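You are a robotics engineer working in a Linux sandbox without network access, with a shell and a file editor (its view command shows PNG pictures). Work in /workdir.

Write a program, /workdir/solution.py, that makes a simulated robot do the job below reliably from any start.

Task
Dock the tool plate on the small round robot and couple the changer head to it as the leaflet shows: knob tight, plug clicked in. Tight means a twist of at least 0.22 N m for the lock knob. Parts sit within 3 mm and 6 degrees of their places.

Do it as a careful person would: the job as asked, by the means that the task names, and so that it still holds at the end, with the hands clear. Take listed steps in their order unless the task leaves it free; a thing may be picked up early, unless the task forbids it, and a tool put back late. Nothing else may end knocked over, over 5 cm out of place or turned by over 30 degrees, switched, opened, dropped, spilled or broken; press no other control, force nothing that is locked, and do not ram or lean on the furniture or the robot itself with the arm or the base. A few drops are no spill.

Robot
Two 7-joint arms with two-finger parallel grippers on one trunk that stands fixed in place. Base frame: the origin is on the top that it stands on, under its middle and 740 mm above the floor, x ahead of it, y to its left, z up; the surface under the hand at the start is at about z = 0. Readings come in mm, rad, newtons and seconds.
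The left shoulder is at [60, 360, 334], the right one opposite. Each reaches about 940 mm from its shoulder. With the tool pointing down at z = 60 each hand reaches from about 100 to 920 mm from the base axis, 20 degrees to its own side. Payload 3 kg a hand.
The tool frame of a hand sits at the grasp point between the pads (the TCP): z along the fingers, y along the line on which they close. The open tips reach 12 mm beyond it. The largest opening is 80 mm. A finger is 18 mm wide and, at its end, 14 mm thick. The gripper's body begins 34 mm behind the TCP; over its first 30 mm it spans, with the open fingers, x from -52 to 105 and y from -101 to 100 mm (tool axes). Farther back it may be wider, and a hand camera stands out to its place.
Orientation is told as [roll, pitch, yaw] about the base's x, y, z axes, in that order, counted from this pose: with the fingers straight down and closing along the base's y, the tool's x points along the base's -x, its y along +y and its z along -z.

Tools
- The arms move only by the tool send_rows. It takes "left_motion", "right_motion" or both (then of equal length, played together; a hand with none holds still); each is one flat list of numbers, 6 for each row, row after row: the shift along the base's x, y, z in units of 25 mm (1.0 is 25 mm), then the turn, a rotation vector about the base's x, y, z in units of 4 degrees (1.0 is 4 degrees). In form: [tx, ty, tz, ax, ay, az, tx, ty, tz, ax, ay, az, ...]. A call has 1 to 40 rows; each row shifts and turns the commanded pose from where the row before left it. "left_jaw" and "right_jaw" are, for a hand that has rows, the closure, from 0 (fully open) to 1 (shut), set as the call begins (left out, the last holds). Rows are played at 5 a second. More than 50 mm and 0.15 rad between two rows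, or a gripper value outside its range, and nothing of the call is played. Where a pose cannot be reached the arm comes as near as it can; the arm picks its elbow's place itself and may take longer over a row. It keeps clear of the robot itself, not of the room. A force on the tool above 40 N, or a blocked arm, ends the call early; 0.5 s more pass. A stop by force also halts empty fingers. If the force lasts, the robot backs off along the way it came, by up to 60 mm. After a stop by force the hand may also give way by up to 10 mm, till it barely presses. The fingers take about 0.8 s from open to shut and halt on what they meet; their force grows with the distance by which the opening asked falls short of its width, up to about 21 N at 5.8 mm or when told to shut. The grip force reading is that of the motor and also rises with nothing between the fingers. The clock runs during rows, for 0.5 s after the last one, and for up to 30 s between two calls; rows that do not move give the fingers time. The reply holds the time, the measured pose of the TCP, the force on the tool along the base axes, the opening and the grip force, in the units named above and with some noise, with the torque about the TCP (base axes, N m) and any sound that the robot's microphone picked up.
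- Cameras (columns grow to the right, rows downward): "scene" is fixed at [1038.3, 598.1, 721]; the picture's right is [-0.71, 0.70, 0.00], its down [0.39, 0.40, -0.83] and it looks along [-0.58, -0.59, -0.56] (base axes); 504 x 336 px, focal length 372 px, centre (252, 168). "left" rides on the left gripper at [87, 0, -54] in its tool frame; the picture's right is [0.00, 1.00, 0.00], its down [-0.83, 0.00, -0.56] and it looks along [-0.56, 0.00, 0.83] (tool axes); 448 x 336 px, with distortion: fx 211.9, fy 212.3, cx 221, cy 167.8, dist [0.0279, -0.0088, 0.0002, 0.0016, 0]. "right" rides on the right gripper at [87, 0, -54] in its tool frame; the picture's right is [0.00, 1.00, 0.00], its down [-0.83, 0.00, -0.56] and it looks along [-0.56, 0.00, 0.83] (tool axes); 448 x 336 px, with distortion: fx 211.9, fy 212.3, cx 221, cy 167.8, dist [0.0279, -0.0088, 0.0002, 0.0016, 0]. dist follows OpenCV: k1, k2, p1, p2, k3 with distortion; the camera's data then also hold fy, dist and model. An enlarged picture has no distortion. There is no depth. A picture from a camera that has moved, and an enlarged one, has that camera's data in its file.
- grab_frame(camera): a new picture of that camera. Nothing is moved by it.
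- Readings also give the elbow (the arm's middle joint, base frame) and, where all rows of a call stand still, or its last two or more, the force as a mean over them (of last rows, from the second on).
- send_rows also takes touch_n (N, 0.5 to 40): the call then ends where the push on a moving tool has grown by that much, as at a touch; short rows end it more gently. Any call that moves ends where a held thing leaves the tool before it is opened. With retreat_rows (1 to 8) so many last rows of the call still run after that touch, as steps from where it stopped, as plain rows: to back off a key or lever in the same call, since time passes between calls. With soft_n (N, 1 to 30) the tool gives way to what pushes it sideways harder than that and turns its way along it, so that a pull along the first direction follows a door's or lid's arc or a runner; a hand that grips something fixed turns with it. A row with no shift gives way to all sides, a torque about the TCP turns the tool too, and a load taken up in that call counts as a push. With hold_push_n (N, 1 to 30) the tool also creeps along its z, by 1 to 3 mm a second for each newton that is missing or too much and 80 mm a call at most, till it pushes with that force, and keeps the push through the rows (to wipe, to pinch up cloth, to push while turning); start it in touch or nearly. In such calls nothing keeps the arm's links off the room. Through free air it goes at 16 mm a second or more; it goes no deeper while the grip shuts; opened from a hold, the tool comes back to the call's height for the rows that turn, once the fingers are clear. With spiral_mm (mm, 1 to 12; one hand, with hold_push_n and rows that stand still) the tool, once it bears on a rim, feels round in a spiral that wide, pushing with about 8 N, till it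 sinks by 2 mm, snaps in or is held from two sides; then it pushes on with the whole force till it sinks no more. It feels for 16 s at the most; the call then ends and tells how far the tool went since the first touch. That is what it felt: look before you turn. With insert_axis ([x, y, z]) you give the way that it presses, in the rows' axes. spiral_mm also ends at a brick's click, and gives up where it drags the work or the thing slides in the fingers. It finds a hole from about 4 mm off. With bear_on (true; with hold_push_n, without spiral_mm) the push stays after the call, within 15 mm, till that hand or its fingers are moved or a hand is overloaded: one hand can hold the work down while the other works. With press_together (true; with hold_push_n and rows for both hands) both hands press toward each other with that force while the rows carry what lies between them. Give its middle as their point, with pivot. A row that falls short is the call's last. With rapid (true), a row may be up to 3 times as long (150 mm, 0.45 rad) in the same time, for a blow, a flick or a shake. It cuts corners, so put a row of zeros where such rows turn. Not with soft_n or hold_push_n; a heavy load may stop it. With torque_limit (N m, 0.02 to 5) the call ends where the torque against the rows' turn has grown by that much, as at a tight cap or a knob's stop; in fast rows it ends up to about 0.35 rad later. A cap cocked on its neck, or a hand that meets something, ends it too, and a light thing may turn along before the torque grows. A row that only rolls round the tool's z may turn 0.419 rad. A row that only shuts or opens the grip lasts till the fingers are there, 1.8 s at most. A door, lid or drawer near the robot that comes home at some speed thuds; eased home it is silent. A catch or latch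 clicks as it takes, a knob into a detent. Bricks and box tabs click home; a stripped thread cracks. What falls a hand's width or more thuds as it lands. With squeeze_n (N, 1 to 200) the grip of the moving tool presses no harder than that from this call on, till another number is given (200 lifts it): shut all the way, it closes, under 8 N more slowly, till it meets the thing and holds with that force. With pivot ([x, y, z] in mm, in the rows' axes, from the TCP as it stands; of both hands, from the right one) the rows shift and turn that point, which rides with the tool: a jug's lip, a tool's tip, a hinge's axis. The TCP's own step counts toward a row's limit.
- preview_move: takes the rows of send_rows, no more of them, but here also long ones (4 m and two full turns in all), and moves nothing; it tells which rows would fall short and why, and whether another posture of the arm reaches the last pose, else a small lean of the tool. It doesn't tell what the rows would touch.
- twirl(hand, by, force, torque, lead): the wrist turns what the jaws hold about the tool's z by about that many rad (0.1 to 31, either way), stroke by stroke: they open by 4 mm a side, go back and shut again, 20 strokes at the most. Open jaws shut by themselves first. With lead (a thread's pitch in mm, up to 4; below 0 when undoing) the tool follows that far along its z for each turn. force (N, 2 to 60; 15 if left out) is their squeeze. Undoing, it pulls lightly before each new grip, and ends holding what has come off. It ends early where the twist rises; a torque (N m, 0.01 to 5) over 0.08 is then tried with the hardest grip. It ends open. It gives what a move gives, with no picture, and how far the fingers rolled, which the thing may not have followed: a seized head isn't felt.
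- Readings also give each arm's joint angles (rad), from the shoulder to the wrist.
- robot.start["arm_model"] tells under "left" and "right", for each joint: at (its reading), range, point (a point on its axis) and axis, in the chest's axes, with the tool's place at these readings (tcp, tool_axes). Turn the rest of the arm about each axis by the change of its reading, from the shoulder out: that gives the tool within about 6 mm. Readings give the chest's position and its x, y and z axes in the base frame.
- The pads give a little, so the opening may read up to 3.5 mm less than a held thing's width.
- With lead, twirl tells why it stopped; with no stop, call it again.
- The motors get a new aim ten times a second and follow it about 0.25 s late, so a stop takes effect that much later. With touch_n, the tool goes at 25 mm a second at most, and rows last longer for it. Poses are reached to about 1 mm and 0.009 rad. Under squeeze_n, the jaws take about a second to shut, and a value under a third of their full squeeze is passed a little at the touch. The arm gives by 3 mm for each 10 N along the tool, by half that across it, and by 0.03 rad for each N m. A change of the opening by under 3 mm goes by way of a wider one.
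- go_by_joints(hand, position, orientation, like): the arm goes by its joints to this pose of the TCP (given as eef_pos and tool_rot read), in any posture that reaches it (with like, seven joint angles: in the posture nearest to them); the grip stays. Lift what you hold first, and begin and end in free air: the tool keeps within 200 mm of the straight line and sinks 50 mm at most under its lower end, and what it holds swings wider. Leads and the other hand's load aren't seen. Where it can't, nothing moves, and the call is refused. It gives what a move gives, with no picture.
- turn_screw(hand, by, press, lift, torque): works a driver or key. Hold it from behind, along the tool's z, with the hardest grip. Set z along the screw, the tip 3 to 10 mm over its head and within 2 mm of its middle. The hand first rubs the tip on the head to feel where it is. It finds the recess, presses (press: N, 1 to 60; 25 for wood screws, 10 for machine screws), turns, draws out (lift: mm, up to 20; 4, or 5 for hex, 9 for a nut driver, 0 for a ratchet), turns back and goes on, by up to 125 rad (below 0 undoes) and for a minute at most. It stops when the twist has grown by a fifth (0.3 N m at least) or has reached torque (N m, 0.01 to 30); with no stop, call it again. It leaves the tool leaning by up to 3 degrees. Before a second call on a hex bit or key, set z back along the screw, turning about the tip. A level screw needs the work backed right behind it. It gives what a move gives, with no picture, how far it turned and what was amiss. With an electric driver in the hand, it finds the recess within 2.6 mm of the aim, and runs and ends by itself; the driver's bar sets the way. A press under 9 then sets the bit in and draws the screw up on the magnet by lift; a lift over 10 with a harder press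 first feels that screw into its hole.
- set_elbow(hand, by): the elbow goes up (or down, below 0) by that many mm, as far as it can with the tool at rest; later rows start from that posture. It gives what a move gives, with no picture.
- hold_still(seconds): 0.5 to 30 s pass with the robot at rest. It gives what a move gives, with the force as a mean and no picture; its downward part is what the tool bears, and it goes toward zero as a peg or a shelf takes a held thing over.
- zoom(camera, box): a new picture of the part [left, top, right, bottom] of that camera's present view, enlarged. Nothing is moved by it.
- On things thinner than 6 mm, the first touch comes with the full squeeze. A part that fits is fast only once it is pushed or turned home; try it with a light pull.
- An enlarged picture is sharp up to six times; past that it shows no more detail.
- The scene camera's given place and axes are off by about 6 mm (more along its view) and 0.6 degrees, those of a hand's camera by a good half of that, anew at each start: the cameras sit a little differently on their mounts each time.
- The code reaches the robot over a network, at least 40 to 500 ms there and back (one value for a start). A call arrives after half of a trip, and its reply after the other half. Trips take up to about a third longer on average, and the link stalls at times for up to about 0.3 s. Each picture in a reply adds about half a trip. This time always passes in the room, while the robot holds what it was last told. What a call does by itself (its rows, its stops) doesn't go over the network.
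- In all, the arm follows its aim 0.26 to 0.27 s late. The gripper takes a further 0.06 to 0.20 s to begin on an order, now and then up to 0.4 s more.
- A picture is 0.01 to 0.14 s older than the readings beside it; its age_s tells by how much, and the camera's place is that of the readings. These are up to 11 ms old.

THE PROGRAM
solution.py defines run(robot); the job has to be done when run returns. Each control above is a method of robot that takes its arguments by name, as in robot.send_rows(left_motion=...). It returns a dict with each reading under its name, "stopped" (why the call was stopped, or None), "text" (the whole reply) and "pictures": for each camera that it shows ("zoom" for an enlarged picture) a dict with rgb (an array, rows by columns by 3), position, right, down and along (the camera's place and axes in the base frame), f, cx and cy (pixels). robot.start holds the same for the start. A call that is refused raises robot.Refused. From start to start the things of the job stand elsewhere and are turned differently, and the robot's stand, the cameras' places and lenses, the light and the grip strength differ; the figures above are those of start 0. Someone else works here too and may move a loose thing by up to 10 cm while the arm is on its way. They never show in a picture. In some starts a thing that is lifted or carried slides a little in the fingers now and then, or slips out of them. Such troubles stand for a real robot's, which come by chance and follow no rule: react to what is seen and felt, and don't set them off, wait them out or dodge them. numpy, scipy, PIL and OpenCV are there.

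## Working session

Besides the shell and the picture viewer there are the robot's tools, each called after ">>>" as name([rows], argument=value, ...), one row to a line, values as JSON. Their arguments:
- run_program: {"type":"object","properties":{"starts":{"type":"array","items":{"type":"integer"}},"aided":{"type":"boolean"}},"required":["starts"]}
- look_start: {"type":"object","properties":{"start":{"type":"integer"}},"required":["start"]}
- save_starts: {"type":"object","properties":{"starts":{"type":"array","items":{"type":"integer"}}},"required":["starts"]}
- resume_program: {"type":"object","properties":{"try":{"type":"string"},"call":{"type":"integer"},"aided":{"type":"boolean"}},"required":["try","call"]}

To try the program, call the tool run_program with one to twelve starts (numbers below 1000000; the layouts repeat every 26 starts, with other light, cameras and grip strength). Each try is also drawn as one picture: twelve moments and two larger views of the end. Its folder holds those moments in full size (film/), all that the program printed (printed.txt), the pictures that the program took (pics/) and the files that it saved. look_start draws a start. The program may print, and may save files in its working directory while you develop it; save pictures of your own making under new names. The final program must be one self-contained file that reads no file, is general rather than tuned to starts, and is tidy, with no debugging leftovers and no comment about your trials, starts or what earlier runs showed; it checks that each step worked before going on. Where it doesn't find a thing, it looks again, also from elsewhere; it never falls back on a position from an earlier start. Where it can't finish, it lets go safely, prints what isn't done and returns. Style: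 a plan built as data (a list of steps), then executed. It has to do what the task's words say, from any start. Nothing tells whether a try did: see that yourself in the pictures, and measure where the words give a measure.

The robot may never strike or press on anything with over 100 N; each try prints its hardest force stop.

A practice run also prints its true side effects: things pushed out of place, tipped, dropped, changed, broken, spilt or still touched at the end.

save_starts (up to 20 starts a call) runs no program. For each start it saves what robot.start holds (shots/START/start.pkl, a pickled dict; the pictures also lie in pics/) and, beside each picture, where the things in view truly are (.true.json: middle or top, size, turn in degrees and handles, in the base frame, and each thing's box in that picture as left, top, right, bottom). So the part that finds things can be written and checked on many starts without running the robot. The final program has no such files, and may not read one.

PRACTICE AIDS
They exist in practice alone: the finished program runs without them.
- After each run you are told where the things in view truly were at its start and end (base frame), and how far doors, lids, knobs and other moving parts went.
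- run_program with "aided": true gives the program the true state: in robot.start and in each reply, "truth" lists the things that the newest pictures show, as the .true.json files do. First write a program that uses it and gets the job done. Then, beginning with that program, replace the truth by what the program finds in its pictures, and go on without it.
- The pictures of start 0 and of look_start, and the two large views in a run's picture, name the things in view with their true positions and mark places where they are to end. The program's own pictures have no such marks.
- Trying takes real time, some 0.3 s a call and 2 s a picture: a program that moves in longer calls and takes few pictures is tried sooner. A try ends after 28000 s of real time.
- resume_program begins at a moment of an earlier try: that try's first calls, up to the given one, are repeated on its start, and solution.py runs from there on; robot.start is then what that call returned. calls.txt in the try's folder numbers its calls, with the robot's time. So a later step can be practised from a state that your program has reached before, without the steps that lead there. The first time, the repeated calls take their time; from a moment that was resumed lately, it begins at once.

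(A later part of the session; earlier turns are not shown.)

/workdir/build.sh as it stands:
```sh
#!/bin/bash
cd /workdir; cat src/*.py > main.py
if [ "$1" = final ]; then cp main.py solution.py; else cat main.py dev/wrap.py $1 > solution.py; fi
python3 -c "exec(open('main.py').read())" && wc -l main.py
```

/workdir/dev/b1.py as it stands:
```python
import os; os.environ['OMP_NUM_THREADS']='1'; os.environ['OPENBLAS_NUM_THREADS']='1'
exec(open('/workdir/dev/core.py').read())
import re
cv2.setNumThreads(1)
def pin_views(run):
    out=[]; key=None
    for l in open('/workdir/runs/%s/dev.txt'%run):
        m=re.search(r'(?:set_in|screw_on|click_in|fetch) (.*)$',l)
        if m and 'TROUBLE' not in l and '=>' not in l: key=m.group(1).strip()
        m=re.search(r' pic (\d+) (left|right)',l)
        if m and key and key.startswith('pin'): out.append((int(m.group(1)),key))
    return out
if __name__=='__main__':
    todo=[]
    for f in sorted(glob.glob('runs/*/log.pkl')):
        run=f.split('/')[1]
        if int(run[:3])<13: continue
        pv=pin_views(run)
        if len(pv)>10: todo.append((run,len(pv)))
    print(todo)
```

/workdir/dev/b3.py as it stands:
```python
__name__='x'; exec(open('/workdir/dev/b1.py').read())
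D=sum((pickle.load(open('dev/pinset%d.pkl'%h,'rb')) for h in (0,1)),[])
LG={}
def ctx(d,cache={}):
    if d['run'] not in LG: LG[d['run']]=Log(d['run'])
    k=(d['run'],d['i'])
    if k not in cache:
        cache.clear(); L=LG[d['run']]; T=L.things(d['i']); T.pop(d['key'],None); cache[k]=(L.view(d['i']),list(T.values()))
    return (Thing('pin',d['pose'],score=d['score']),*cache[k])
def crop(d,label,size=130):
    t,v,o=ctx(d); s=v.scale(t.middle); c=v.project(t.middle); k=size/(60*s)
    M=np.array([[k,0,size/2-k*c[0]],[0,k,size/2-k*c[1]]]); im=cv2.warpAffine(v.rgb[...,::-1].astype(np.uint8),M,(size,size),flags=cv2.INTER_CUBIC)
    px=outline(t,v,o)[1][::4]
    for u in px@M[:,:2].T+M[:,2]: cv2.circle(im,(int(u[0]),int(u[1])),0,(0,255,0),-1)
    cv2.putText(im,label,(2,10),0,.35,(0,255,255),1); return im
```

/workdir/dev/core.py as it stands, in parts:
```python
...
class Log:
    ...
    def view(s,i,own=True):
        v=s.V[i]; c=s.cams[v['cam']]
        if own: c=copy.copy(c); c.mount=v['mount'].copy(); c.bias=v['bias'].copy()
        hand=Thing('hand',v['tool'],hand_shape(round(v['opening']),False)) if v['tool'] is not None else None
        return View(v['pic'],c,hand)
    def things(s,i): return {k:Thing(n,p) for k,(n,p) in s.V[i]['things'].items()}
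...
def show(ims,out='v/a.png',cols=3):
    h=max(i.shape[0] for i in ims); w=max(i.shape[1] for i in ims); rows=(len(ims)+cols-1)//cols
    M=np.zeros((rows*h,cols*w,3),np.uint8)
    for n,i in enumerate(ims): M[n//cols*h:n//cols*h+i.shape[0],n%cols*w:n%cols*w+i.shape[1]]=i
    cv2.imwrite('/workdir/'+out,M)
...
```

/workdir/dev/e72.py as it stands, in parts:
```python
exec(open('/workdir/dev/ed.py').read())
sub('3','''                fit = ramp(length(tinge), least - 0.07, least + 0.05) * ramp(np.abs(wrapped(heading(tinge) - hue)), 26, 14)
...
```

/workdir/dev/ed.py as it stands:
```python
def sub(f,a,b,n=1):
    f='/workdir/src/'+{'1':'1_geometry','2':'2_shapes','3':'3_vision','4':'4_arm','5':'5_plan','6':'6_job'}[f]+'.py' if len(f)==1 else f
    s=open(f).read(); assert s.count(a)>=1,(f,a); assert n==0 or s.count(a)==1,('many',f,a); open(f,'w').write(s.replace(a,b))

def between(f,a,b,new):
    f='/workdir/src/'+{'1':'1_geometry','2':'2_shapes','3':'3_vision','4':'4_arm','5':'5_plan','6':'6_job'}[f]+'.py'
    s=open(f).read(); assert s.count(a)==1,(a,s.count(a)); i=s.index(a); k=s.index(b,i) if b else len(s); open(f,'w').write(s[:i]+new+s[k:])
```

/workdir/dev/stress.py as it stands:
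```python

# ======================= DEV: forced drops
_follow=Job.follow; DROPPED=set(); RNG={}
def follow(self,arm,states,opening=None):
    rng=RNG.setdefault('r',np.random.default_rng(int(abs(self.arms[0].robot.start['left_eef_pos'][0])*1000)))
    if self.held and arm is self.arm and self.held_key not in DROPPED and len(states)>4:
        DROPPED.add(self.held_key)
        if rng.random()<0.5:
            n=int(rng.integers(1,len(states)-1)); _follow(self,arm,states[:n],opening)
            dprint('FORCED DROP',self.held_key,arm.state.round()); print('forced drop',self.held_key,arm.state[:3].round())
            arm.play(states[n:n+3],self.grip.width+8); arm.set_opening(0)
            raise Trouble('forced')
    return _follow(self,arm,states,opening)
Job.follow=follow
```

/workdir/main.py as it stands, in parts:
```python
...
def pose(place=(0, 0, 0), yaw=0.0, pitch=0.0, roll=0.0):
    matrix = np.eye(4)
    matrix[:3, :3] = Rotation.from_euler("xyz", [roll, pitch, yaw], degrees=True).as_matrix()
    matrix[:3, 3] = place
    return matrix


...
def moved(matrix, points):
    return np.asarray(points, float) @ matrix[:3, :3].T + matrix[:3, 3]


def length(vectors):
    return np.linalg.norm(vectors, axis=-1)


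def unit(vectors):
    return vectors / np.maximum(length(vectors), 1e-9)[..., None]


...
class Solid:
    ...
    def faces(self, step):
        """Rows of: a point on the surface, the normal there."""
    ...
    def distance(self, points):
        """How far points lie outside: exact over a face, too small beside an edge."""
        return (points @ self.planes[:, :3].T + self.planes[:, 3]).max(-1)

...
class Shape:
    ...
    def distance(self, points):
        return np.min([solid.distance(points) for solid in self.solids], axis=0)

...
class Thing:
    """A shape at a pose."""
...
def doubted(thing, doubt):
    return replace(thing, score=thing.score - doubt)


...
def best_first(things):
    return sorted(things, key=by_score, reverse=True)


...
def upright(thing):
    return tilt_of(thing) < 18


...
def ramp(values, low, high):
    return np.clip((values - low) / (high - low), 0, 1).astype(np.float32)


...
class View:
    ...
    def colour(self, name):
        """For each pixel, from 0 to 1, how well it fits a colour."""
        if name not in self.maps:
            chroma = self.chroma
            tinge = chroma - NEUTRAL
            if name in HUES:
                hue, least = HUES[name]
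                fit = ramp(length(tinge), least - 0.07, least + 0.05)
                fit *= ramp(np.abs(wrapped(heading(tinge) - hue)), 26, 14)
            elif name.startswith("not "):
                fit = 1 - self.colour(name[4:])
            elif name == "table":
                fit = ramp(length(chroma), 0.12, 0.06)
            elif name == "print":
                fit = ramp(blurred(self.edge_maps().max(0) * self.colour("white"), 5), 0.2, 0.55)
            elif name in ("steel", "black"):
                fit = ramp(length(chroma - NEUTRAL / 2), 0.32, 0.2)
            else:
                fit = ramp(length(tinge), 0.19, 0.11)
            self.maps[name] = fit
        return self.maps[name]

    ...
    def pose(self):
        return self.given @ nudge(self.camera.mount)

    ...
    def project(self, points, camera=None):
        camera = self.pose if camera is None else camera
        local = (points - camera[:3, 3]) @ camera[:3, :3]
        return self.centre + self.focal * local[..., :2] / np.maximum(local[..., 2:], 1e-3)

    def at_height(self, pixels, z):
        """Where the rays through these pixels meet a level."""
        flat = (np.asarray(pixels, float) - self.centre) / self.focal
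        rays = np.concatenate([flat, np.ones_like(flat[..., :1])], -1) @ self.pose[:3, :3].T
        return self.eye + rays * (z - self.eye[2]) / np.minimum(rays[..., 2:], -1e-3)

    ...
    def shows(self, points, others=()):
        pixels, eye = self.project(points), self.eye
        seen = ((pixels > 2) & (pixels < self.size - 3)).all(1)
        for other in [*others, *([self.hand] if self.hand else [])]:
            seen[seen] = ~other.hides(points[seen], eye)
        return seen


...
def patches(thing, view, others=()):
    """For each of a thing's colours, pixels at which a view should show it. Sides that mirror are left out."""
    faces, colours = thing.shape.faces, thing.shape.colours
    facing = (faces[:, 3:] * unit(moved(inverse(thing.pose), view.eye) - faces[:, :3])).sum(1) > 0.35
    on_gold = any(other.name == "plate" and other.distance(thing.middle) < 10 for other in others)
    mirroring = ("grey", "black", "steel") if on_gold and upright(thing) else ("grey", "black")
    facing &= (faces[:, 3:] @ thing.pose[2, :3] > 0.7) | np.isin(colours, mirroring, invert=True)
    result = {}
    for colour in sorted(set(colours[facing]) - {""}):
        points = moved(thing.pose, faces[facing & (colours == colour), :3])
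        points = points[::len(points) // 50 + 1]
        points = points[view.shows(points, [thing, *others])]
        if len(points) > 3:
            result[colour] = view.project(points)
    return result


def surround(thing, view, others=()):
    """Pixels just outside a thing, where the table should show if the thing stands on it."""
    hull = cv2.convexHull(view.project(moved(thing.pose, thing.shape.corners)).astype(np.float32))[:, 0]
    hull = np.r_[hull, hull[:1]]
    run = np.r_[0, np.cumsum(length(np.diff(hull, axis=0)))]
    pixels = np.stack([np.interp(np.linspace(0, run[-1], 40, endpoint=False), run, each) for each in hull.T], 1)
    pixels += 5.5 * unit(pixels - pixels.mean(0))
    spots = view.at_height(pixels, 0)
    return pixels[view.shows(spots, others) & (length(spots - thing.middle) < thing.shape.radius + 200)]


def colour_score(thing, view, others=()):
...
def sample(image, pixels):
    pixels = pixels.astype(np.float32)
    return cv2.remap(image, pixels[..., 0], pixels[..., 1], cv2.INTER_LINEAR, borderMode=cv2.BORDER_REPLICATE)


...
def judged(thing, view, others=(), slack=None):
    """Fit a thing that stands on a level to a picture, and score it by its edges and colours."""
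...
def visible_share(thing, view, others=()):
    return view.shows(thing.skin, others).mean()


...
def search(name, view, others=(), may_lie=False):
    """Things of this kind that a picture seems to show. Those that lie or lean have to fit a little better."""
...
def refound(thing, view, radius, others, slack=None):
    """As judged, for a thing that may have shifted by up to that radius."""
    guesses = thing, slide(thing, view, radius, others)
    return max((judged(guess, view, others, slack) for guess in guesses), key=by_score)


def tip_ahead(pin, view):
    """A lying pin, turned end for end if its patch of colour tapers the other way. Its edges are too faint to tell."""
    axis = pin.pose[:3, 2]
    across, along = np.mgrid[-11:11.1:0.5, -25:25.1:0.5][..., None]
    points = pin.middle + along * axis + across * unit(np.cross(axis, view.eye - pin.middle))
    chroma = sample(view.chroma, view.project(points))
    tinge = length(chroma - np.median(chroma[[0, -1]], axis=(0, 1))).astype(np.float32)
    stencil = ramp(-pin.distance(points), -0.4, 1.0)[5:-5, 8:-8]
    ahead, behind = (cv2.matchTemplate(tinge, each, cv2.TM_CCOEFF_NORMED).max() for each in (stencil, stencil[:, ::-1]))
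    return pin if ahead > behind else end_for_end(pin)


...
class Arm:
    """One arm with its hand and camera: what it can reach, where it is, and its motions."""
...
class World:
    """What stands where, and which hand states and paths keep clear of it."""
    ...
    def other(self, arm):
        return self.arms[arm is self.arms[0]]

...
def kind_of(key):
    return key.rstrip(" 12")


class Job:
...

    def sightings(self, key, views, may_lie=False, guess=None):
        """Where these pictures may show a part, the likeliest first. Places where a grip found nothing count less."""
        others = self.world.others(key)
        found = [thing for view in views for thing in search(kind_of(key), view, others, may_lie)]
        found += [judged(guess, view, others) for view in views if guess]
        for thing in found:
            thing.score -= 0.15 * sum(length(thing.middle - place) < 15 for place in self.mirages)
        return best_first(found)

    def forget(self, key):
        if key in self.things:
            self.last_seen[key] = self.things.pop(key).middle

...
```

```bash
cd /workdir; cat > dev/e73.py <<'E'
exec(open('/workdir/dev/ed.py').read())
sub('3','''            elif name in ("steel", "black"):''','''            elif name == "black":''')
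sub('3','''    on_gold = any(other.name == "plate" and other.distance(thing.middle) < 10 for other in others)
    mirroring = ("grey", "black", "steel") if on_gold and upright(thing) else ("grey", "black")
    facing &= (faces[:, 3:] @ thing.pose[2, :3] > 0.7) | np.isin(colours, mirroring, invert=True)
''','''    facing &= (faces[:, 3:] @ thing.pose[2, :3] > 0.7) | np.isin(colours, ("grey", "black", "steel"), invert=True)
''')
sub('3','''def tip_ahead(pin, view):''','''def dullness(pin, view):
    """From 0 to 1, how little a pin's top outshines its rim. Edges and holes of other things have no such shine."""
    points, normals = moved(pin.pose, pin.shape.faces[:, :3]), pin.shape.faces[:, 3:] @ pin.pose[:3, :3].T
    facing = (normals * unit(view.eye - points)).sum(1)
    light = np.log(sample(view.rgb, view.project(points)[None])[0].mean(1) + 8)
    top, rim = light[(facing > 0.35) & (normals[:, 2] > 0.7)], light[np.abs(facing) < 0.5]
    return float(ramp(np.percentile(top, 80) - np.percentile(rim, 75), 0.27, 0.07)) if len(top) and len(rim) else 1.0


def tip_ahead(pin, view):''')
E
python3 dev/e73.py; cat > dev/b8.py <<'E'
__name__='x'; exec(open('/workdir/dev/b1.py').read())
R={}
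for f in sorted(glob.glob('runs/*/log.pkl')):
    run=f.split('/')[1]
    if int(run[:3])<13: continue
    L=Log(run)
    if not L.V or 'things' not in L.V[0]: continue
    for i,V in enumerate(L.V):
        tag=V['tag'].split('/')[-1]
        if V['cam']=='scene' or V['held'] or 'round robot' not in V['things'] or V['things']['round robot'][0]=='drum' : continue
        for x in V['truth'] or []:
            if 'pin' not in x['name'] or any('head' in y['name'] and y['centre'][2]>100 for y in V['truth']): continue
            z=x['centre'][2]; kind=('seat' if z==146 and x['tilt']<10 else 'up%d/%d'%(z,x['tilt']) if z>20 else 'stand' if x['tilt']<10 else None)
            if kind is None or (kind=='stand' and tag!='inspect') or (kind=='seat' and tag not in('confirm','inspect')): continue
            v=L.view(i); oth=[t for t in L.things(i).values() if not(t.name=='pin' and length(t.middle-x['centre'])<15)]
            G=[Thing('pin',pose(x['centre'],x['yaw'],0,s*x['tilt'])@pose((0,0,-18))) for s in (1,-1)]
            if visible_share(G[0],v,oth)>.55:
                f=max((judged(g,v,oth) for g in G),key=by_score); R.setdefault((kind,tag),[]).append((round(float(f.score),2),round(dullness(f,v),1),run,i))
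for k,r in R.items():
    a=np.array([x[:2] for x in r]); print(k,len(r),np.percentile(a[:,0],[0,5,25,50]).round(2),np.percentile(a[:,0]-.2*a[:,1],[0,5,25,50]).round(2),a[:,1].mean().round(2), r[:5] if 'up' in k[0] else '')
E
python3 dev/b8.py
```

```text
('seat', 'confirm') 235 [0.21 0.65 0.75 0.8 ] [0.19 0.52 0.66 0.77] 0.24 
('stand', 'inspect') 21 [0.6  0.6  0.61 0.65] [0.6  0.6  0.61 0.65] 0.0 
('up146/90', 'confirm') 1 [0.87 0.87 0.87 0.87] [0.87 0.87 0.87 0.87] 0.0 [(0.87, 0.0, '015_start58', 45)]
('up146/91', 'confirm') 1 [0.87 0.87 0.87 0.87] [0.87 0.87 0.87 0.87] 0.0 [(0.87, 0.0, '015_start58', 49)]
('seat', 'inspect') 1 [0.86 0.86 0.86 0.86] [0.86 0.86 0.86 0.86] 0.0 
```

```bash
cd /workdir; cat > dev/e74.py <<'E'
exec(open('/workdir/dev/ed.py').read())
between('6','    def sightings(self','    def forget(self','''    def sightings(self, key, views, may_lie=False, guess=None):
        """Where these pictures may show a part, the likeliest first. Places where a grip found nothing count less."""
        others, found = self.world.others(key), []
        for view in views:
            for fit in search(kind_of(key), view, others, may_lie) + ([judged(guess, view, others)] if guess else []):
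                doubt = 0.1 * sum(length(fit.middle - place) < 15 for place in self.mirages)
                found.append(doubted(fit, doubt + (0.2 * dullness(fit, view) if fit.name == "pin" else 0)))
        return best_first(found)

''')
sub('3','''    spots = view.at_height(pixels, 0)
    return pixels[view.shows(spots, others) & (length(spots - thing.middle) < thing.shape.radius + 200)]
''','''    spots = view.at_height(pixels, 0)
    near, grazing = length(spots - thing.middle) < thing.shape.radius + 200, unit(view.eye - spots)[:, 2] < 0.33
    return pixels[view.shows(spots, others) & near & ~grazing]
''')
E
python3 dev/e74.py; cat > dev/b9.py <<'E'
__name__='x'; exec(open('/workdir/dev/b1.py').read())
def sight(v,oth,lie): return best_first(doubted(f,.2*dullness(f,v)) for f in search('pin',v,oth,lie))
def uniq(F):
    K=[]
    for f in F:
        if all(length(f.middle-k.middle)>20 for k in K): K.append(f)
    return K
if sys.argv[1]=='0':
  for run in ['035_start102','035_start24','035_start50','035_start76','013_start10','017_start81']:
    L=Log(run); fx=World([Arm(L.r,s,dict(L.L['start'])) for s in('left','right')]).fixtures; W=[]; I=[]; nf=0; fi=[]; la=[]
    for i,key in pin_views(run):
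        tag=L.V[i]['tag'].split('/')[-1]
        if tag not in('inspect','find','survey','look_again'): continue
        v=L.view(i); T=L.things(i); old=T.pop(key,None); oth=list(T.values())+fx
        pins=[np.array(x['centre']) for x in L.V[i]['truth'] or [] if 'pin' in x['name'] and x['centre'][2]<130 and not any(o.name=='pin' and length(o.middle-x['centre'])<10 for o in oth)]
        true=lambda f:any(length(f.middle-p)<22 for p in pins)
        if tag=='look_again':
            if old and true(old): la.append(round(float(refound(old,v,14,oth).score),2))
            continue
        K=uniq(sight(v,oth,True)); vis=any(v.shows(p[None],oth)[0] for p in pins); hit=[(n,round(float(f.score),2)) for n,f in enumerate(K) if true(f)][:1]
        if tag=='inspect': fi+=[round(float(f.score),2) for f in K if not true(f) and f.score>.42]; I+=[hit[0][1] if hit else None] if vis else []
        else: nf+=sum(f.score>.33 and not true(f) for f in K); W+=[hit[0] if hit else None] if vis else []
    print(run,'wide',W,'false',nf,'| inspect',I,'false',fi,'| again',la,flush=True)
else:
  for f in sorted(glob.glob('runs/03[25]*/log.pkl')+glob.glob('runs/02[45]*/log.pkl')):
    run=f.split('/')[1]; L=Log(run); fx=World([Arm(L.r,s,dict(L.L['start'])) for s in('left','right')]).fixtures
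    idx=[i for i,V in enumerate(L.V) if V['tag']=='prepare/survey']; n=max(i for i,V in enumerate(L.V) if V['tag'].startswith('prepare'))+1
    T=L.things(n); oth=[t for k,t in T.items() if t.name!='pin']+fx; F=[]
    pins=list({tuple(x['centre']) for i in idx for x in L.V[i]['truth'] if 'pin' in x['name']})
    for i in idx:
        v=L.view(i); later=[V for V in L.V[n:] if V['cam']==L.V[i]['cam']]
        if later: v.camera.mount=later[0]['mount']
        F+=sight(v,oth,False)
    print(run[4:],[('T' if any(length(f.middle-p)<12 for p in pins) else 'f')+'%.2f'%f.score for f in uniq(best_first(F))[:3]],end='; ',flush=True)
E
(python3 dev/b9.py 1 > /tmp/b0.txt 2>&1 &); timeout 570 python3 dev/b9.py 0; cat /tmp/b0.txt
```

```text
035_start102 wide [(0, 0.68), (0, 0.67), (0, 0.75), (0, 0.73), (0, 0.66), (0, 0.64), (9, 0.25), (4, 0.29), (0, 0.81), (0, 0.67)] false 26 | inspect [0.62, 0.56, 0.72, 0.41, 0.71, 0.83, 0.83] false [0.45] | again [0.84, 0.81, 0.86, 0.75, 0.83, 0.81, 0.77, 0.73, 0.63, 0.0, 0.85, 0.84]
035_start24 wide [None, (0, 0.69), (0, 0.67), (0, 0.64), (0, 0.66), (0, 0.63), (0, 0.57), (0, 0.67), (0, 0.52)] false 33 | inspect [0.73, 0.72, 0.48, 0.52, 0.52, 0.36, 0.81, 0.6] false [0.46, 0.44, 0.46, 0.43, 0.42, 0.49] | again [0.83, 0.74, 0.96, 0.0, 0.81, 0.87, 0.73, 0.88]
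035_start50 wide [None, (0, 0.56), (0, 0.45)] false 6 | inspect [None, 0.93, 0.67] false [0.43] | again [0.84, 0.72, 0.89, 0.76, 0.83]
035_start76 wide [(0, 0.62), (0, 0.52), (0, 0.84), (0, 0.8)] false 15 | inspect [0.92, 0.85] false [0.45] | again [0.85, 0.83, 0.92, 0.0, 0.86, 0.76]
013_start10 wide [(0, 0.96), (0, 0.96), (0, 0.85), (0, 0.85), (0, 0.84), (0, 0.89), (0, 0.86), (0, 0.85), (0, 0.86), (0, 0.83), (0, 0.84), (0, 0.83), (0, 0.85), (0, 0.86), (0, 0.84), (0, 0.84), (0, 0.85), (0, 0.87)] false 33 | inspect [0.61, 0.63, 0.64, 0.63, 0.59, 0.61, 0.62, 0.62, 0.6] false [] | again []
017_start81 wide [(0, 0.63), (0, 0.69), (0, 0.59), (0, 0.59)] false 6 | inspect [0.77] false [] | again [0.79, 0.8, 0.88, 0.91, 0.79, 0.86]
start104 ['T0.95', 'T0.94', 'f0.39']; start105 ['T0.95', 'T0.95', 'f0.43']; start108 ['T0.96', 'T0.94', 'f0.48']; start109 ['T0.95', 'T0.93', 'f0.40']; start112 ['T0.97', 'T0.97', 'f0.52']; start113 ['T0.94', 'T0.94', 'f0.48']; start114 ['T0.97', 'T0.96', 'f0.39']; start119 ['T0.97', 'T0.93', 'f0.48']; start122 ['T0.96', 'T0.93', 'f0.40']; start33 ['T0.96', 'T0.95', 'f0.36']; start81 ['T0.97', 'T0.95', 'f0.42']; start91 ['T0.96', 'T0.93', 'f0.36']; start130 ['T0.94', 'T0.94', 'f0.40']; start136 ['T0.93', 'T0.93', 'f0.26']; start144 ['T0.93', 'T0.88', 'f0.31']; start146 ['T0.96', 'T0.91', 'f0.39']; start208 ['T0.94', 'T0.93', 'f0.39']; start209 ['T0.95', 'T0.95', 'f0.44']; start210 ['T0.94', 'T0.93', 'f0.26']; start211 ['T0.96', 'T0.93', 'f0.37']; start212 ['T0.97', 'T0.95', 'f0.46']; start213 ['T0.97', 'T0.91', 'f0.39']; start214 ['T0.95', 'T0.92', 'f0.36']; start215 ['T0.98', 'T0.96', 'f0.48']; start216 ['T0.96', 'T0.96', 'f0.37']; start217 ['T0.91', 'T0.67', 'f0.48']; start218 ['T0.95', 'T0.95', 'f0.20']; start219 ['T0.98', 'T0.94', 'f0.39']; start102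 ['T0.90', 'f0.29', 'f0.26']; start24 ['T0.96', 'f0.45', 'f0.43']; start50 ['T0.96', 'f0.45', 'f0.31']; start76 ['T0.95', 'f0.20', 'f0.19']; 
```

```bash
cd /workdir; cat > dev/b10.py <<'E'
exec(open('/workdir/dev/b3.py').read())
out=[]
for run in ['035_start102','035_start24','035_start50','035_start76','013_start10','017_start81','024_start112','013_start4'][int(sys.argv[1])::2]:
    L=LG[run]=Log(run); fx=World([Arm(L.r,s,dict(L.L['start'])) for s in('left','right')]).fixtures
    for i,key in pin_views(run):
        if not L.V[i]['tag'].endswith('inspect'): continue
        v=L.view(i); T=L.things(i); old=T.pop(key,None); oth=list(T.values())+fx
        pins=[np.array(x['centre']) for x in L.V[i]['truth'] or [] if 'pin' in x['name'] and x['centre'][2]<130 and not any(o.name=='pin' and length(o.middle-x['centre'])<10 for o in oth)]
        F=[(f.score-.2*dullness(f,v),f) for f in search('pin',v,oth,True)]
        for lab in (0,1):
            G=[(s,f) for s,f in F if any(length(f.middle-p)<22 for p in pins)==lab]
            if G:
                s,f=max(G,key=lambda x:x[0]); out.append(dict(run=run,i=i,key=key,pose=f.pose,score=f.score,s=s,dull=dullness(f,v),lab=lab,err=min([length(f.middle-p) for p in pins],default=99)))
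pickle.dump(out,open('dev/insp%s.pkl'%sys.argv[1],'wb'))
E
python3 dev/b10.py 0 & python3 dev/b10.py 1; wait; cat > dev/b11.py <<'E'
exec(open('/workdir/dev/b3.py').read())
O=sum((pickle.load(open('dev/insp%d.pkl'%h,'rb')) for h in(0,1)),[])
T=sorted([d for d in O if d['lab']],key=lambda d:d['s']); F=sorted([d for d in O if not d['lab']],key=lambda d:-d['s']+.1*d['dull'])
show([crop(d,'%.2f d%.1f e%.1f'%(d['score'],d['dull'],d['err']),160) for d in T[:10]+F[:10]],cols=10)
E
python3 dev/b11.py
```

```text
(no output)
```

View /workdir/v/a.png

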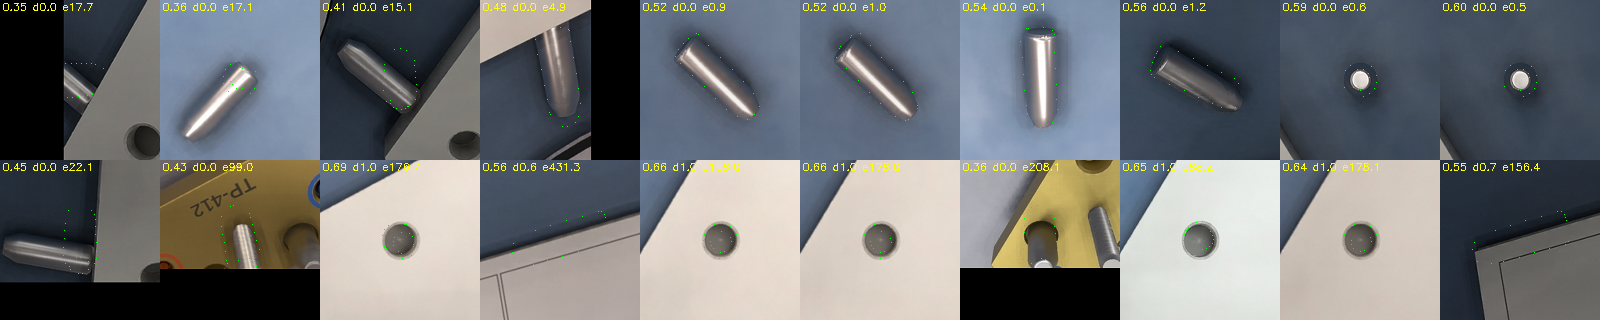

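```bash
cd /workdir; cat > dev/e75.py <<'E'
exec(open('/workdir/dev/ed.py').read())
sub('6','''            for fit in search(kind_of(key), view, others, may_lie) + ([judged(guess, view, others)] if guess else []):
''','''            fits = [refound(guess, view, 5, others)] if guess else []
            for fit in fits + search(kind_of(key), view, others, may_lie):
''')
sub('6','0.2 * dullness','0.25 * dullness')
E
python3 dev/e75.py; rm -rf src_036; cp -r src src_036; ./build.sh dev/stress.py
```

```text
2202 main.py
```

>>> run_program(starts=[128,154,46,47,48,49,51,168], aided=true)

```text
start 128: the program ran to its end; ended at 764 s after 420 calls; force stops 0; side effects: none; picture: runs/036_start128/film.png
truly, at the start (base frame, mm): blue rest post middle [190.0, 79.0, 25.0], turned 4.0 degrees; orange rest post middle [520.0, 284.0, 25.0], turned -35.0 degrees; oval tool plate middle [205.0, -219.0, 27.0], turned 7.0 degrees; guide pin middle [145.0, 9.0, 18.0], turned -146.0 degrees; guide pin middle [422.0, 102.0, 6.0], turned -12.0 degrees; changer head middle [501.0, -307.0, 13.0], turned 19.0 degrees; lock knob middle [529.0, 176.0, 9.0], turned -14.0 degrees; code plug middle [403.0, 333.0, 22.0], turned 162.0 degrees; small round robot middle [430.0, -50.0, 50.0], turned -90.0 degrees; leaflet middle [709.0, 272.0, 133.0], turned -101.0 degrees; peg holder middle [405.0, 197.0, 9.0], turned -93.0 degrees
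truly, at the end (base frame, mm): orange rest post middle [430.0, -88.0, 113.0], turned -108.0 degrees; oval tool plate middle [430.0, -49.0, 151.0], turned -90.0 degrees; guide pin middle [445.0, -69.0, 146.0], turned -77.0 degrees; changer head middle [430.0, -47.0, 153.0], turned -90.0 degrees; lock knob middle [430.0, -49.0, 175.0], turned -133.0 degrees; code plug middle [430.0, -113.0, 178.0], turned 55.0 degrees; small round robot middle [430.0, -50.0, 50.0], turned -90.0 degrees; peg holder middle [405.0, 197.0, 9.0], turned -93.0 degrees; leaflet middle [709.0, 272.0, 133.0], turned -101.0 degrees
blue post: done
orange post: done
plate: the plate is not where it was
plate: done
pin 1: done
forced drop pin 2 [225. 138. 121.]
pin 2: forced
pin 2: done
head: done
knob: tightened with 0.35 N m
knob: done
forced drop plug [401. 333. 240.]
plug: forced
plug: done
The job is done.
cpu 62 s 281 MB

start 154: the program ran to its end; ended at 935 s after 437 calls; force stops 0; side effects: none; picture: runs/036_start154/film.png
truly, at the start (base frame, mm): blue rest post middle [190.0, 79.0, 25.0], turned 4.0 degrees; orange rest post middle [520.0, 284.0, 25.0], turned -35.0 degrees; oval tool plate middle [205.0, -219.0, 27.0], turned 7.0 degrees; guide pin middle [145.0, 9.0, 18.0], turned -146.0 degrees; changer head middle [501.0, -307.0, 13.0], turned 19.0 degrees; lock knob middle [529.0, 176.0, 9.0], turned -14.0 degrees; code plug middle [403.0, 333.0, 22.0], turned 162.0 degrees; leaflet middle [709.0, 272.0, 133.0], turned -101.0 degrees; small round robot middle [430.0, -50.0, 50.0], turned -90.0 degrees; peg holder middle [405.0, 197.0, 9.0], turned -93.0 degrees
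truly, at the end (base frame, mm): blue rest post middle [430.0, -12.0, 113.0], turned -121.0 degrees; orange rest post middle [430.0, -88.0, 113.0], turned 31.0 degrees; oval tool plate middle [430.0, -49.0, 151.0], turned -90.0 degrees; changer head middle [430.0, -47.0, 153.0], turned -90.0 degrees; lock knob middle [430.0, -49.0, 175.0], turned -132.0 degrees; code plug middle [430.0, -113.0, 178.0], turned -107.0 degrees; small round robot middle [430.0, -50.0, 50.0], turned -90.0 degrees; peg holder middle [405.0, 197.0, 9.0], turned -93.0 degrees; leaflet middle [709.0, 272.0, 133.0], turned -101.0 degrees
blue post: done
forced drop orange post [519. 284. 240.]
orange post: forced
orange post: done
forced drop plate [ 238. -193.  196.]
plate: forced
plate: done
pin 1: done
pin 2: the pin 2 stands too close to something for this grip
pin 2: done
forced drop head [ 468. -187.  215.]
head: forced
head: done
knob: tightened with 0.38 N m
knob: done
plug: done
The job is done.
cpu 63 s 281 MB

start 46: the program ran to its end; ended at 419 s after 335 calls; force stops 4, the hardest at 40 N; side effects: none; picture: runs/036_start46/film.png
truly, at the start (base frame, mm): blue rest post middle [708.0, 81.0, 25.0], turned -7.0 degrees; orange rest post middle [785.0, -161.0, 25.0], turned -42.0 degrees; oval tool plate middle [148.0, 142.0, 27.0], turned 4.0 degrees; guide pin middle [638.0, 84.0, 18.0], turned 52.0 degrees; guide pin middle [601.0, 152.0, 18.0], turned 89.0 degrees; changer head middle [141.0, -87.0, 13.0], turned -107.0 degrees; lock knob middle [510.0, 102.0, 9.0], turned -16.0 degrees; code plug middle [625.0, -143.0, 22.0], turned 11.0 degrees; leaflet middle [551.0, -375.0, 133.0], turned -175.0 degrees; small round robot middle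 [400.0, -80.0, 50.0], turned -180.0 degrees; peg holder middle [670.0, -60.0, 9.0], turned -180.0 degrees
truly, at the end (base frame, mm): blue rest post middle [438.0, -80.0, 113.0], turned 98.0 degrees; orange rest post middle [362.0, -80.0, 113.0], turned -151.0 degrees; oval tool plate middle [184.0, 49.0, 17.0], turned -31.0 degrees; guide pin middle [638.0, 84.0, 18.0], turned 52.0 degrees; guide pin middle [601.0, 152.0, 18.0], turned 89.0 degrees; changer head middle [215.0, -154.0, 13.0], turned -121.0 degrees; lock knob middle [510.0, 102.0, 9.0], turned -16.0 degrees; code plug middle [625.0, -143.0, 22.0], turned 11.0 degrees; small round robot middle [400.0, -80.0, 50.0], turned 180.0 degrees; leaflet middle [551.0, -375.0, 133.0], turned -175.0 degrees; peg holder middle [670.0, -60.0, 9.0], turned -180.0 degrees
blue post: done
forced drop orange post [ 786. -163.  178.]
orange post: forced
orange post: the orange post has left the fingers
orange post: done
forced drop plate [308.  -0. 194.]
plate: forced
plate: stopped in row 3 (right hand): the force on the tool changed by as much as was asked; the commanded pose now lies on the row's line, as far along as the tool got
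plate: stopped in row 3 (right hand): the force on the tool changed by as much as was asked; the commanded pose now lies on the row's line, as far along as the tool got
plate: stopped in row 3 (left hand): the force on the tool passed its limit at 40 N (the readings are from after the stop); the commanded pose is now the measured one
plate: stopped in row 3 (left hand): the force on the tool passed its limit at 40 N (the readings are from after the stop); the commanded pose is now the measured one
plate: stopped in row 3 (left hand): the force on the tool changed by as much as was asked; the commanded pose now lies on the row's line, as far along as the tool got
plate: stopped in row 3 (left hand): the force on the tool passed its limit at 40 N (the readings are from after the stop); the commanded pose is now the measured one
plate: stopped in row 3 (right hand): the force on the tool changed by as much as was asked; the commanded pose now lies on the row's line, as far along as the tool got
plate: stopped in row 3 (right hand): the force on the tool changed by as much as was asked; the commanded pose now lies on the row's line, as far along as the tool got
plate: stopped in row 3 (right hand): the force on the tool changed by as much as was asked; the commanded pose now lies on the row's line, as far along as the tool got
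plate: stopped in row 3 (right hand): the force on the tool changed by as much as was asked; the commanded pose now lies on the row's line, as far along as the tool got
plate: stopped in row 3 (left hand): the force on the tool passed its limit at 40 N (the readings are from after the stop); the commanded pose is now the measured one
Not done: plate, pin 1, pin 2, head, knob, plug
cpu 30 s 277 MB

start 47: the program ran to its end; ended at 673 s after 395 calls; force stops 0; side effects: none; picture: runs/036_start47/film.png
truly, at the start (base frame, mm): blue rest post middle [743.0, -170.0, 25.0], turned -6.0 degrees; orange rest post middle [557.0, -45.0, 25.0], turned 39.0 degrees; oval tool plate middle [235.0, 154.0, 27.0], turned -11.0 degrees; guide pin middle [568.0, 239.0, 18.0], turned 16.0 degrees; guide pin middle [685.0, 74.0, 18.0], turned -140.0 degrees; changer head middle [182.0, -102.0, 13.0], turned 98.0 degrees; lock knob middle [461.0, 102.0, 9.0], turned -86.0 degrees; code plug middle [608.0, 107.0, 22.0], turned 171.0 degrees; leaflet middle [709.0, -354.0, 133.0], turned 171.0 degrees; small round robot middle [400.0, -80.0, 50.0], turned -180.0 degrees; peg holder middle [670.0, -60.0, 9.0], turned -180.0 degrees
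truly, at the end (base frame, mm): blue rest post middle [439.0, -80.0, 113.0], turned 101.0 degrees; orange rest post middle [362.0, -80.0, 113.0], turned 15.0 degrees; oval tool plate middle [401.0, -79.0, 151.0], turned 180.0 degrees; guide pin middle [421.0, -94.0, 146.0], turned -54.0 degrees; guide pin middle [381.0, -94.0, 146.0], turned 175.0 degrees; changer head middle [403.0, -79.0, 153.0], turned 179.0 degrees; lock knob middle [401.0, -79.0, 175.0], turned -87.0 degrees; code plug middle [337.0, -79.0, 178.0], turned -85.0 degrees; small round robot middle [400.0, -80.0, 50.0], turned 180.0 degrees; leaflet middle [709.0, -354.0, 133.0], turned 171.0 degrees; peg holder middle [670.0, -60.0, 9.0], turned 180.0 degrees
forced drop blue post [ 597. -126.  168.]
blue post: forced
blue post: done
forced drop orange post [427. -67. 238.]
orange post: forced
orange post: done
plate: done
forced drop pin 1 [553. 211. 192.]
pin 1: forced
pin 1: done
pin 2: done
head: done
knob: tightened with 0.37 N m
knob: done
plug: done
The job is done.
cpu 42 s 275 MB

start 48: the program ran to its end; ended at 1287 s after 777 calls; force stops 0; side effects: none; picture: runs/036_start48/film.png
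truly, at the start (base frame, mm): blue rest post middle [610.0, -178.0, 25.0], turned -118.0 degrees; orange rest post middle [710.0, -191.0, 25.0], turned 138.0 degrees; guide pin middle [856.0, -57.0, 18.0], turned 94.0 degrees; guide pin middle [533.0, 115.0, 18.0], turned 126.0 degrees; changer head middle [182.0, -142.0, 13.0], turned 4.0 degrees; lock knob middle [652.0, 212.0, 9.0], turned 68.0 degrees; code plug middle [612.0, -20.0, 22.0], turned -47.0 degrees; leaflet middle [578.0, -350.0, 133.0], turned -175.0 degrees; small round robot middle [450.0, -80.0, 50.0], turned -180.0 degrees; peg holder middle [720.0, -60.0, 9.0], turned -180.0 degrees
truly, at the end (base frame, mm): blue rest post middle [488.0, -80.0, 113.0], turned -169.0 degrees; orange rest post middle [412.0, -80.0, 113.0], turned -79.0 degrees; oval tool plate middle [450.0, -80.0, 151.0], turned 179.0 degrees; guide pin middle [469.0, -95.0, 146.0], turned 30.0 degrees; guide pin middle [429.0, -95.0, 146.0], turned 100.0 degrees; changer head middle [452.0, -80.0, 153.0], turned 179.0 degrees; lock knob middle [450.0, -80.0, 175.0], turned 36.0 degrees; code plug middle [386.0, -79.0, 178.0], turned 135.0 degrees; small round robot middle [450.0, -80.0, 50.0], turned 180.0 degrees; leaflet middle [578.0, -350.0, 133.0], turned -175.0 degrees; peg holder middle [720.0, -60.0, 9.0], turned -180.0 degrees
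blue post: done
forced drop orange post [ 658. -171.  240.]
orange post: forced
orange post: done
plate: done
pin 1: done
forced drop pin 2 [459. -36. 240.]
pin 2: forced
pin 2: the pin 2 is not to be seen
pin 2: the pin 2 is not to be seen
pin 2: the pin 2 lies the other way round
pin 2: done
head: the head has left the fingers
head: done
knob: the knob has left the fingers
forced drop knob [542.  54. 216.]
knob: forced
knob: tightened with 0.37 N m
knob: done
forced drop plug [611. -22. 145.]
plug: forced
plug: done
The job is done.
cpu 221 s 321 MB

start 49: the program ran to its end; ended at 1130 s after 654 calls; force stops 0; side effects: none; picture: runs/036_start49/film.png
truly, at the start (base frame, mm): blue rest post middle [790.0, -167.0, 25.0], turned 62.0 degrees; orange rest post middle [660.0, -153.0, 25.0], turned 95.0 degrees; oval tool plate middle [373.0, 161.0, 27.0], turned 166.0 degrees; guide pin middle [709.0, 194.0, 18.0], turned 154.0 degrees; guide pin middle [696.0, -161.0, 18.0], turned 135.0 degrees; changer head middle [244.0, -17.0, 13.0], turned -161.0 degrees; lock knob middle [847.0, 65.0, 9.0], turned -143.0 degrees; code plug middle [682.0, 144.0, 22.0], turned -73.0 degrees; small round robot middle [500.0, -80.0, 50.0], turned -180.0 degrees; leaflet middle [659.0, -361.0, 133.0], turned -174.0 degrees; peg holder middle [770.0, -60.0, 9.0], turned -180.0 degrees
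truly, at the end (base frame, mm): blue rest post middle [538.0, -80.0, 113.0], turned 124.0 degrees; orange rest post middle [462.0, -80.0, 113.0], turned -35.0 degrees; oval tool plate middle [500.0, -80.0, 151.0], turned 180.0 degrees; guide pin middle [520.0, -95.0, 146.0], turned 33.0 degrees; guide pin middle [480.0, -95.0, 146.0], turned 169.0 degrees; changer head middle [502.0, -80.0, 153.0], turned 180.0 degrees; lock knob middle [500.0, -80.0, 175.0], turned -61.0 degrees; code plug middle [436.0, -80.0, 178.0], turned 41.0 degrees; small round robot middle [500.0, -80.0, 50.0], turned 180.0 degrees; leaflet middle [659.0, -361.0, 133.0], turned -174.0 degrees
blue post: the blue post has left the fingers
forced drop blue post [591. 234. 107.]
blue post: forced
blue post: done
forced drop orange post [ 660. -152.  116.]
orange post: forced
orange post: done
plate: done
forced drop pin 1 [628.  70. 190.]
pin 1: forced
pin 1: done
pin 2: the pin 2 is not where it was
forced drop pin 2 [ 536. -129.  320.]
pin 2: forced
pin 2: done
forced drop head [467. -72. 216.]
head: forced
head: done
forced drop knob [847.  64.  72.]
knob: forced
knob: the knob is not where it was
knob: tightened with 0.38 N m
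knob: done
forced drop plug [661. 126. 241.]
plug: forced
plug: done
The job is done.
cpu 84 s 282 MB

start 51: the program ran to its end; ended at 321 s after 251 calls; force stops 0; side effects: none; picture: runs/036_start51/film.png
truly, at the start (base frame, mm): blue rest post middle [620.0, 28.0, 25.0], turned -15.0 degrees; orange rest post middle [555.0, -69.0, 25.0], turned 92.0 degrees; oval tool plate middle [430.0, 181.0, 27.0], turned -77.0 degrees; guide pin middle [571.0, 110.0, 18.0], turned 71.0 degrees; guide pin middle [729.0, 106.0, 18.0], turned 158.0 degrees; changer head middle [126.0, -45.0, 13.0], turned -109.0 degrees; lock knob middle [513.0, 183.0, 9.0], turned -84.0 degrees; code plug middle [671.0, 84.0, 22.0], turned 94.0 degrees; leaflet middle [716.0, -328.0, 133.0], turned -179.0 degrees; small round robot middle [400.0, -80.0, 50.0], turned -180.0 degrees; peg holder middle [670.0, -60.0, 9.0], turned -180.0 degrees
truly, at the end (base frame, mm): blue rest post middle [547.0, -36.0, 10.0], turned -139.0 degrees; orange rest post middle [555.0, -69.0, 25.0], turned 92.0 degrees; oval tool plate middle [430.0, 181.0, 27.0], turned -77.0 degrees; guide pin middle [571.0, 110.0, 18.0], turned 71.0 degrees; guide pin middle [729.0, 106.0, 18.0], turned 158.0 degrees; changer head middle [126.0, -45.0, 13.0], turned -109.0 degrees; lock knob middle [513.0, 183.0, 9.0], turned -84.0 degrees; code plug middle [671.0, 84.0, 22.0], turned 94.0 degrees; small round robot middle [400.0, -80.0, 50.0], turned -180.0 degrees; peg holder middle [670.0, -60.0, 9.0], turned 180.0 degrees; leaflet middle [716.0, -328.0, 133.0], turned -179.0 degrees
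forced drop blue post [568.  -3. 172.]
blue post: forced
blue post: the blue post is out of reach
blue post: the blue post is out of reach
blue post: the blue post is out of reach
blue post: the blue post is out of reach
blue post: the blue post is not to be seen
blue post: the blue post is out of reach
blue post: the blue post is out of reach
blue post: the blue post is out of reach
Not done: blue post, orange post, plate, pin 1, pin 2, head, knob, plug
cpu 60 s 282 MB

start 168: the program ran to its end; ended at 641 s after 480 calls; force stops 0; side effects: none; picture: runs/036_start168/film.png
truly, at the start (base frame, mm): blue rest post middle [773.0, 25.0, 25.0], turned -95.0 degrees; orange rest post middle [324.0, 113.0, 25.0], turned -154.0 degrees; oval tool plate middle [442.0, 170.0, 27.0], turned 70.0 degrees; guide pin middle [604.0, 62.0, 18.0], turned 66.0 degrees; guide pin middle [572.0, 23.0, 18.0], turned -123.0 degrees; changer head middle [151.0, -101.0, 13.0], turned -179.0 degrees; lock knob middle [267.0, 104.0, 9.0], turned 97.0 degrees; code plug middle [651.0, -148.0, 22.0], turned 69.0 degrees; leaflet middle [778.0, -338.0, 133.0], turned 163.0 degrees; peg holder middle [670.0, -60.0, 9.0], turned -180.0 degrees; small round robot middle [400.0, -80.0, 50.0], turned -180.0 degrees
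truly, at the end (base frame, mm): blue rest post middle [438.0, -80.0, 113.0], turned 106.0 degrees; oval tool plate middle [395.0, -91.0, 157.0], turned 177.0 degrees; guide pin middle [414.0, -107.0, 151.0], turned 77.0 degrees; guide pin middle [544.0, 161.0, 6.0], turned -83.0 degrees; changer head middle [151.0, -101.0, 13.0], turned -179.0 degrees; lock knob middle [267.0, 104.0, 9.0], turned 97.0 degrees; code plug middle [651.0, -148.0, 22.0], turned 69.0 degrees; small round robot middle [400.0, -80.0, 50.0], turned 180.0 degrees; peg holder middle [670.0, -60.0, 9.0], turned 180.0 degrees; leaflet middle [778.0, -338.0, 133.0], turned 163.0 degrees
forced drop blue post [589. -32. 171.]
blue post: forced
blue post: done
orange post: done
forced drop plate [429. 103. 195.]
plate: forced
plate: the plate has left the fingers
plate: done
pin 1: done
forced drop pin 2 [451. -49. 240.]
pin 2: forced
pin 2: the pin 2 lies the other way round
pin 2: stopped in row 2 (left hand): the force on the tool changed by as much as was asked; the commanded pose now lies on the row's line, as far along as the tool got
pin 2: stopped in row 2 (left hand): the force on the tool changed by as much as was asked; the commanded pose now lies on the row's line, as far along as the tool got
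pin 2: stopped in row 2 (left hand): the force on the tool changed by as much as was asked; the commanded pose now lies on the row's line, as far along as the tool got
pin 2: stopped in row 2 (left hand): the force on the tool changed by as much as was asked; the commanded pose now lies on the row's line, as far along as the tool got
pin 2: stopped in row 2 (left hand): the force on the tool changed by as much as was asked; the commanded pose now lies on the row's line, as far along as the tool got
pin 2: stopped in row 2 (left hand): the force on the tool changed by as much as was asked; the commanded pose now lies on the row's line, as far along as the tool got
pin 2: the pin 2 has left the fingers
pin 2: stopped in row 2 (left hand): the force on the tool changed by as much as was asked; the commanded pose now lies on the row's line, as far along as the tool got
pin 2: stopped in row 2 (left hand): the force on the tool changed by as much as was asked; the commanded pose now lies on the row's line, as far along as the tool got
pin 2: the pin 2 has left the fingers
hands clear: stopped in row 1 (left hand): the held thing left the tool; the commanded pose is now the measured one
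Not done: pin 2, head, knob, plug
cpu 78 s 282 MB
```

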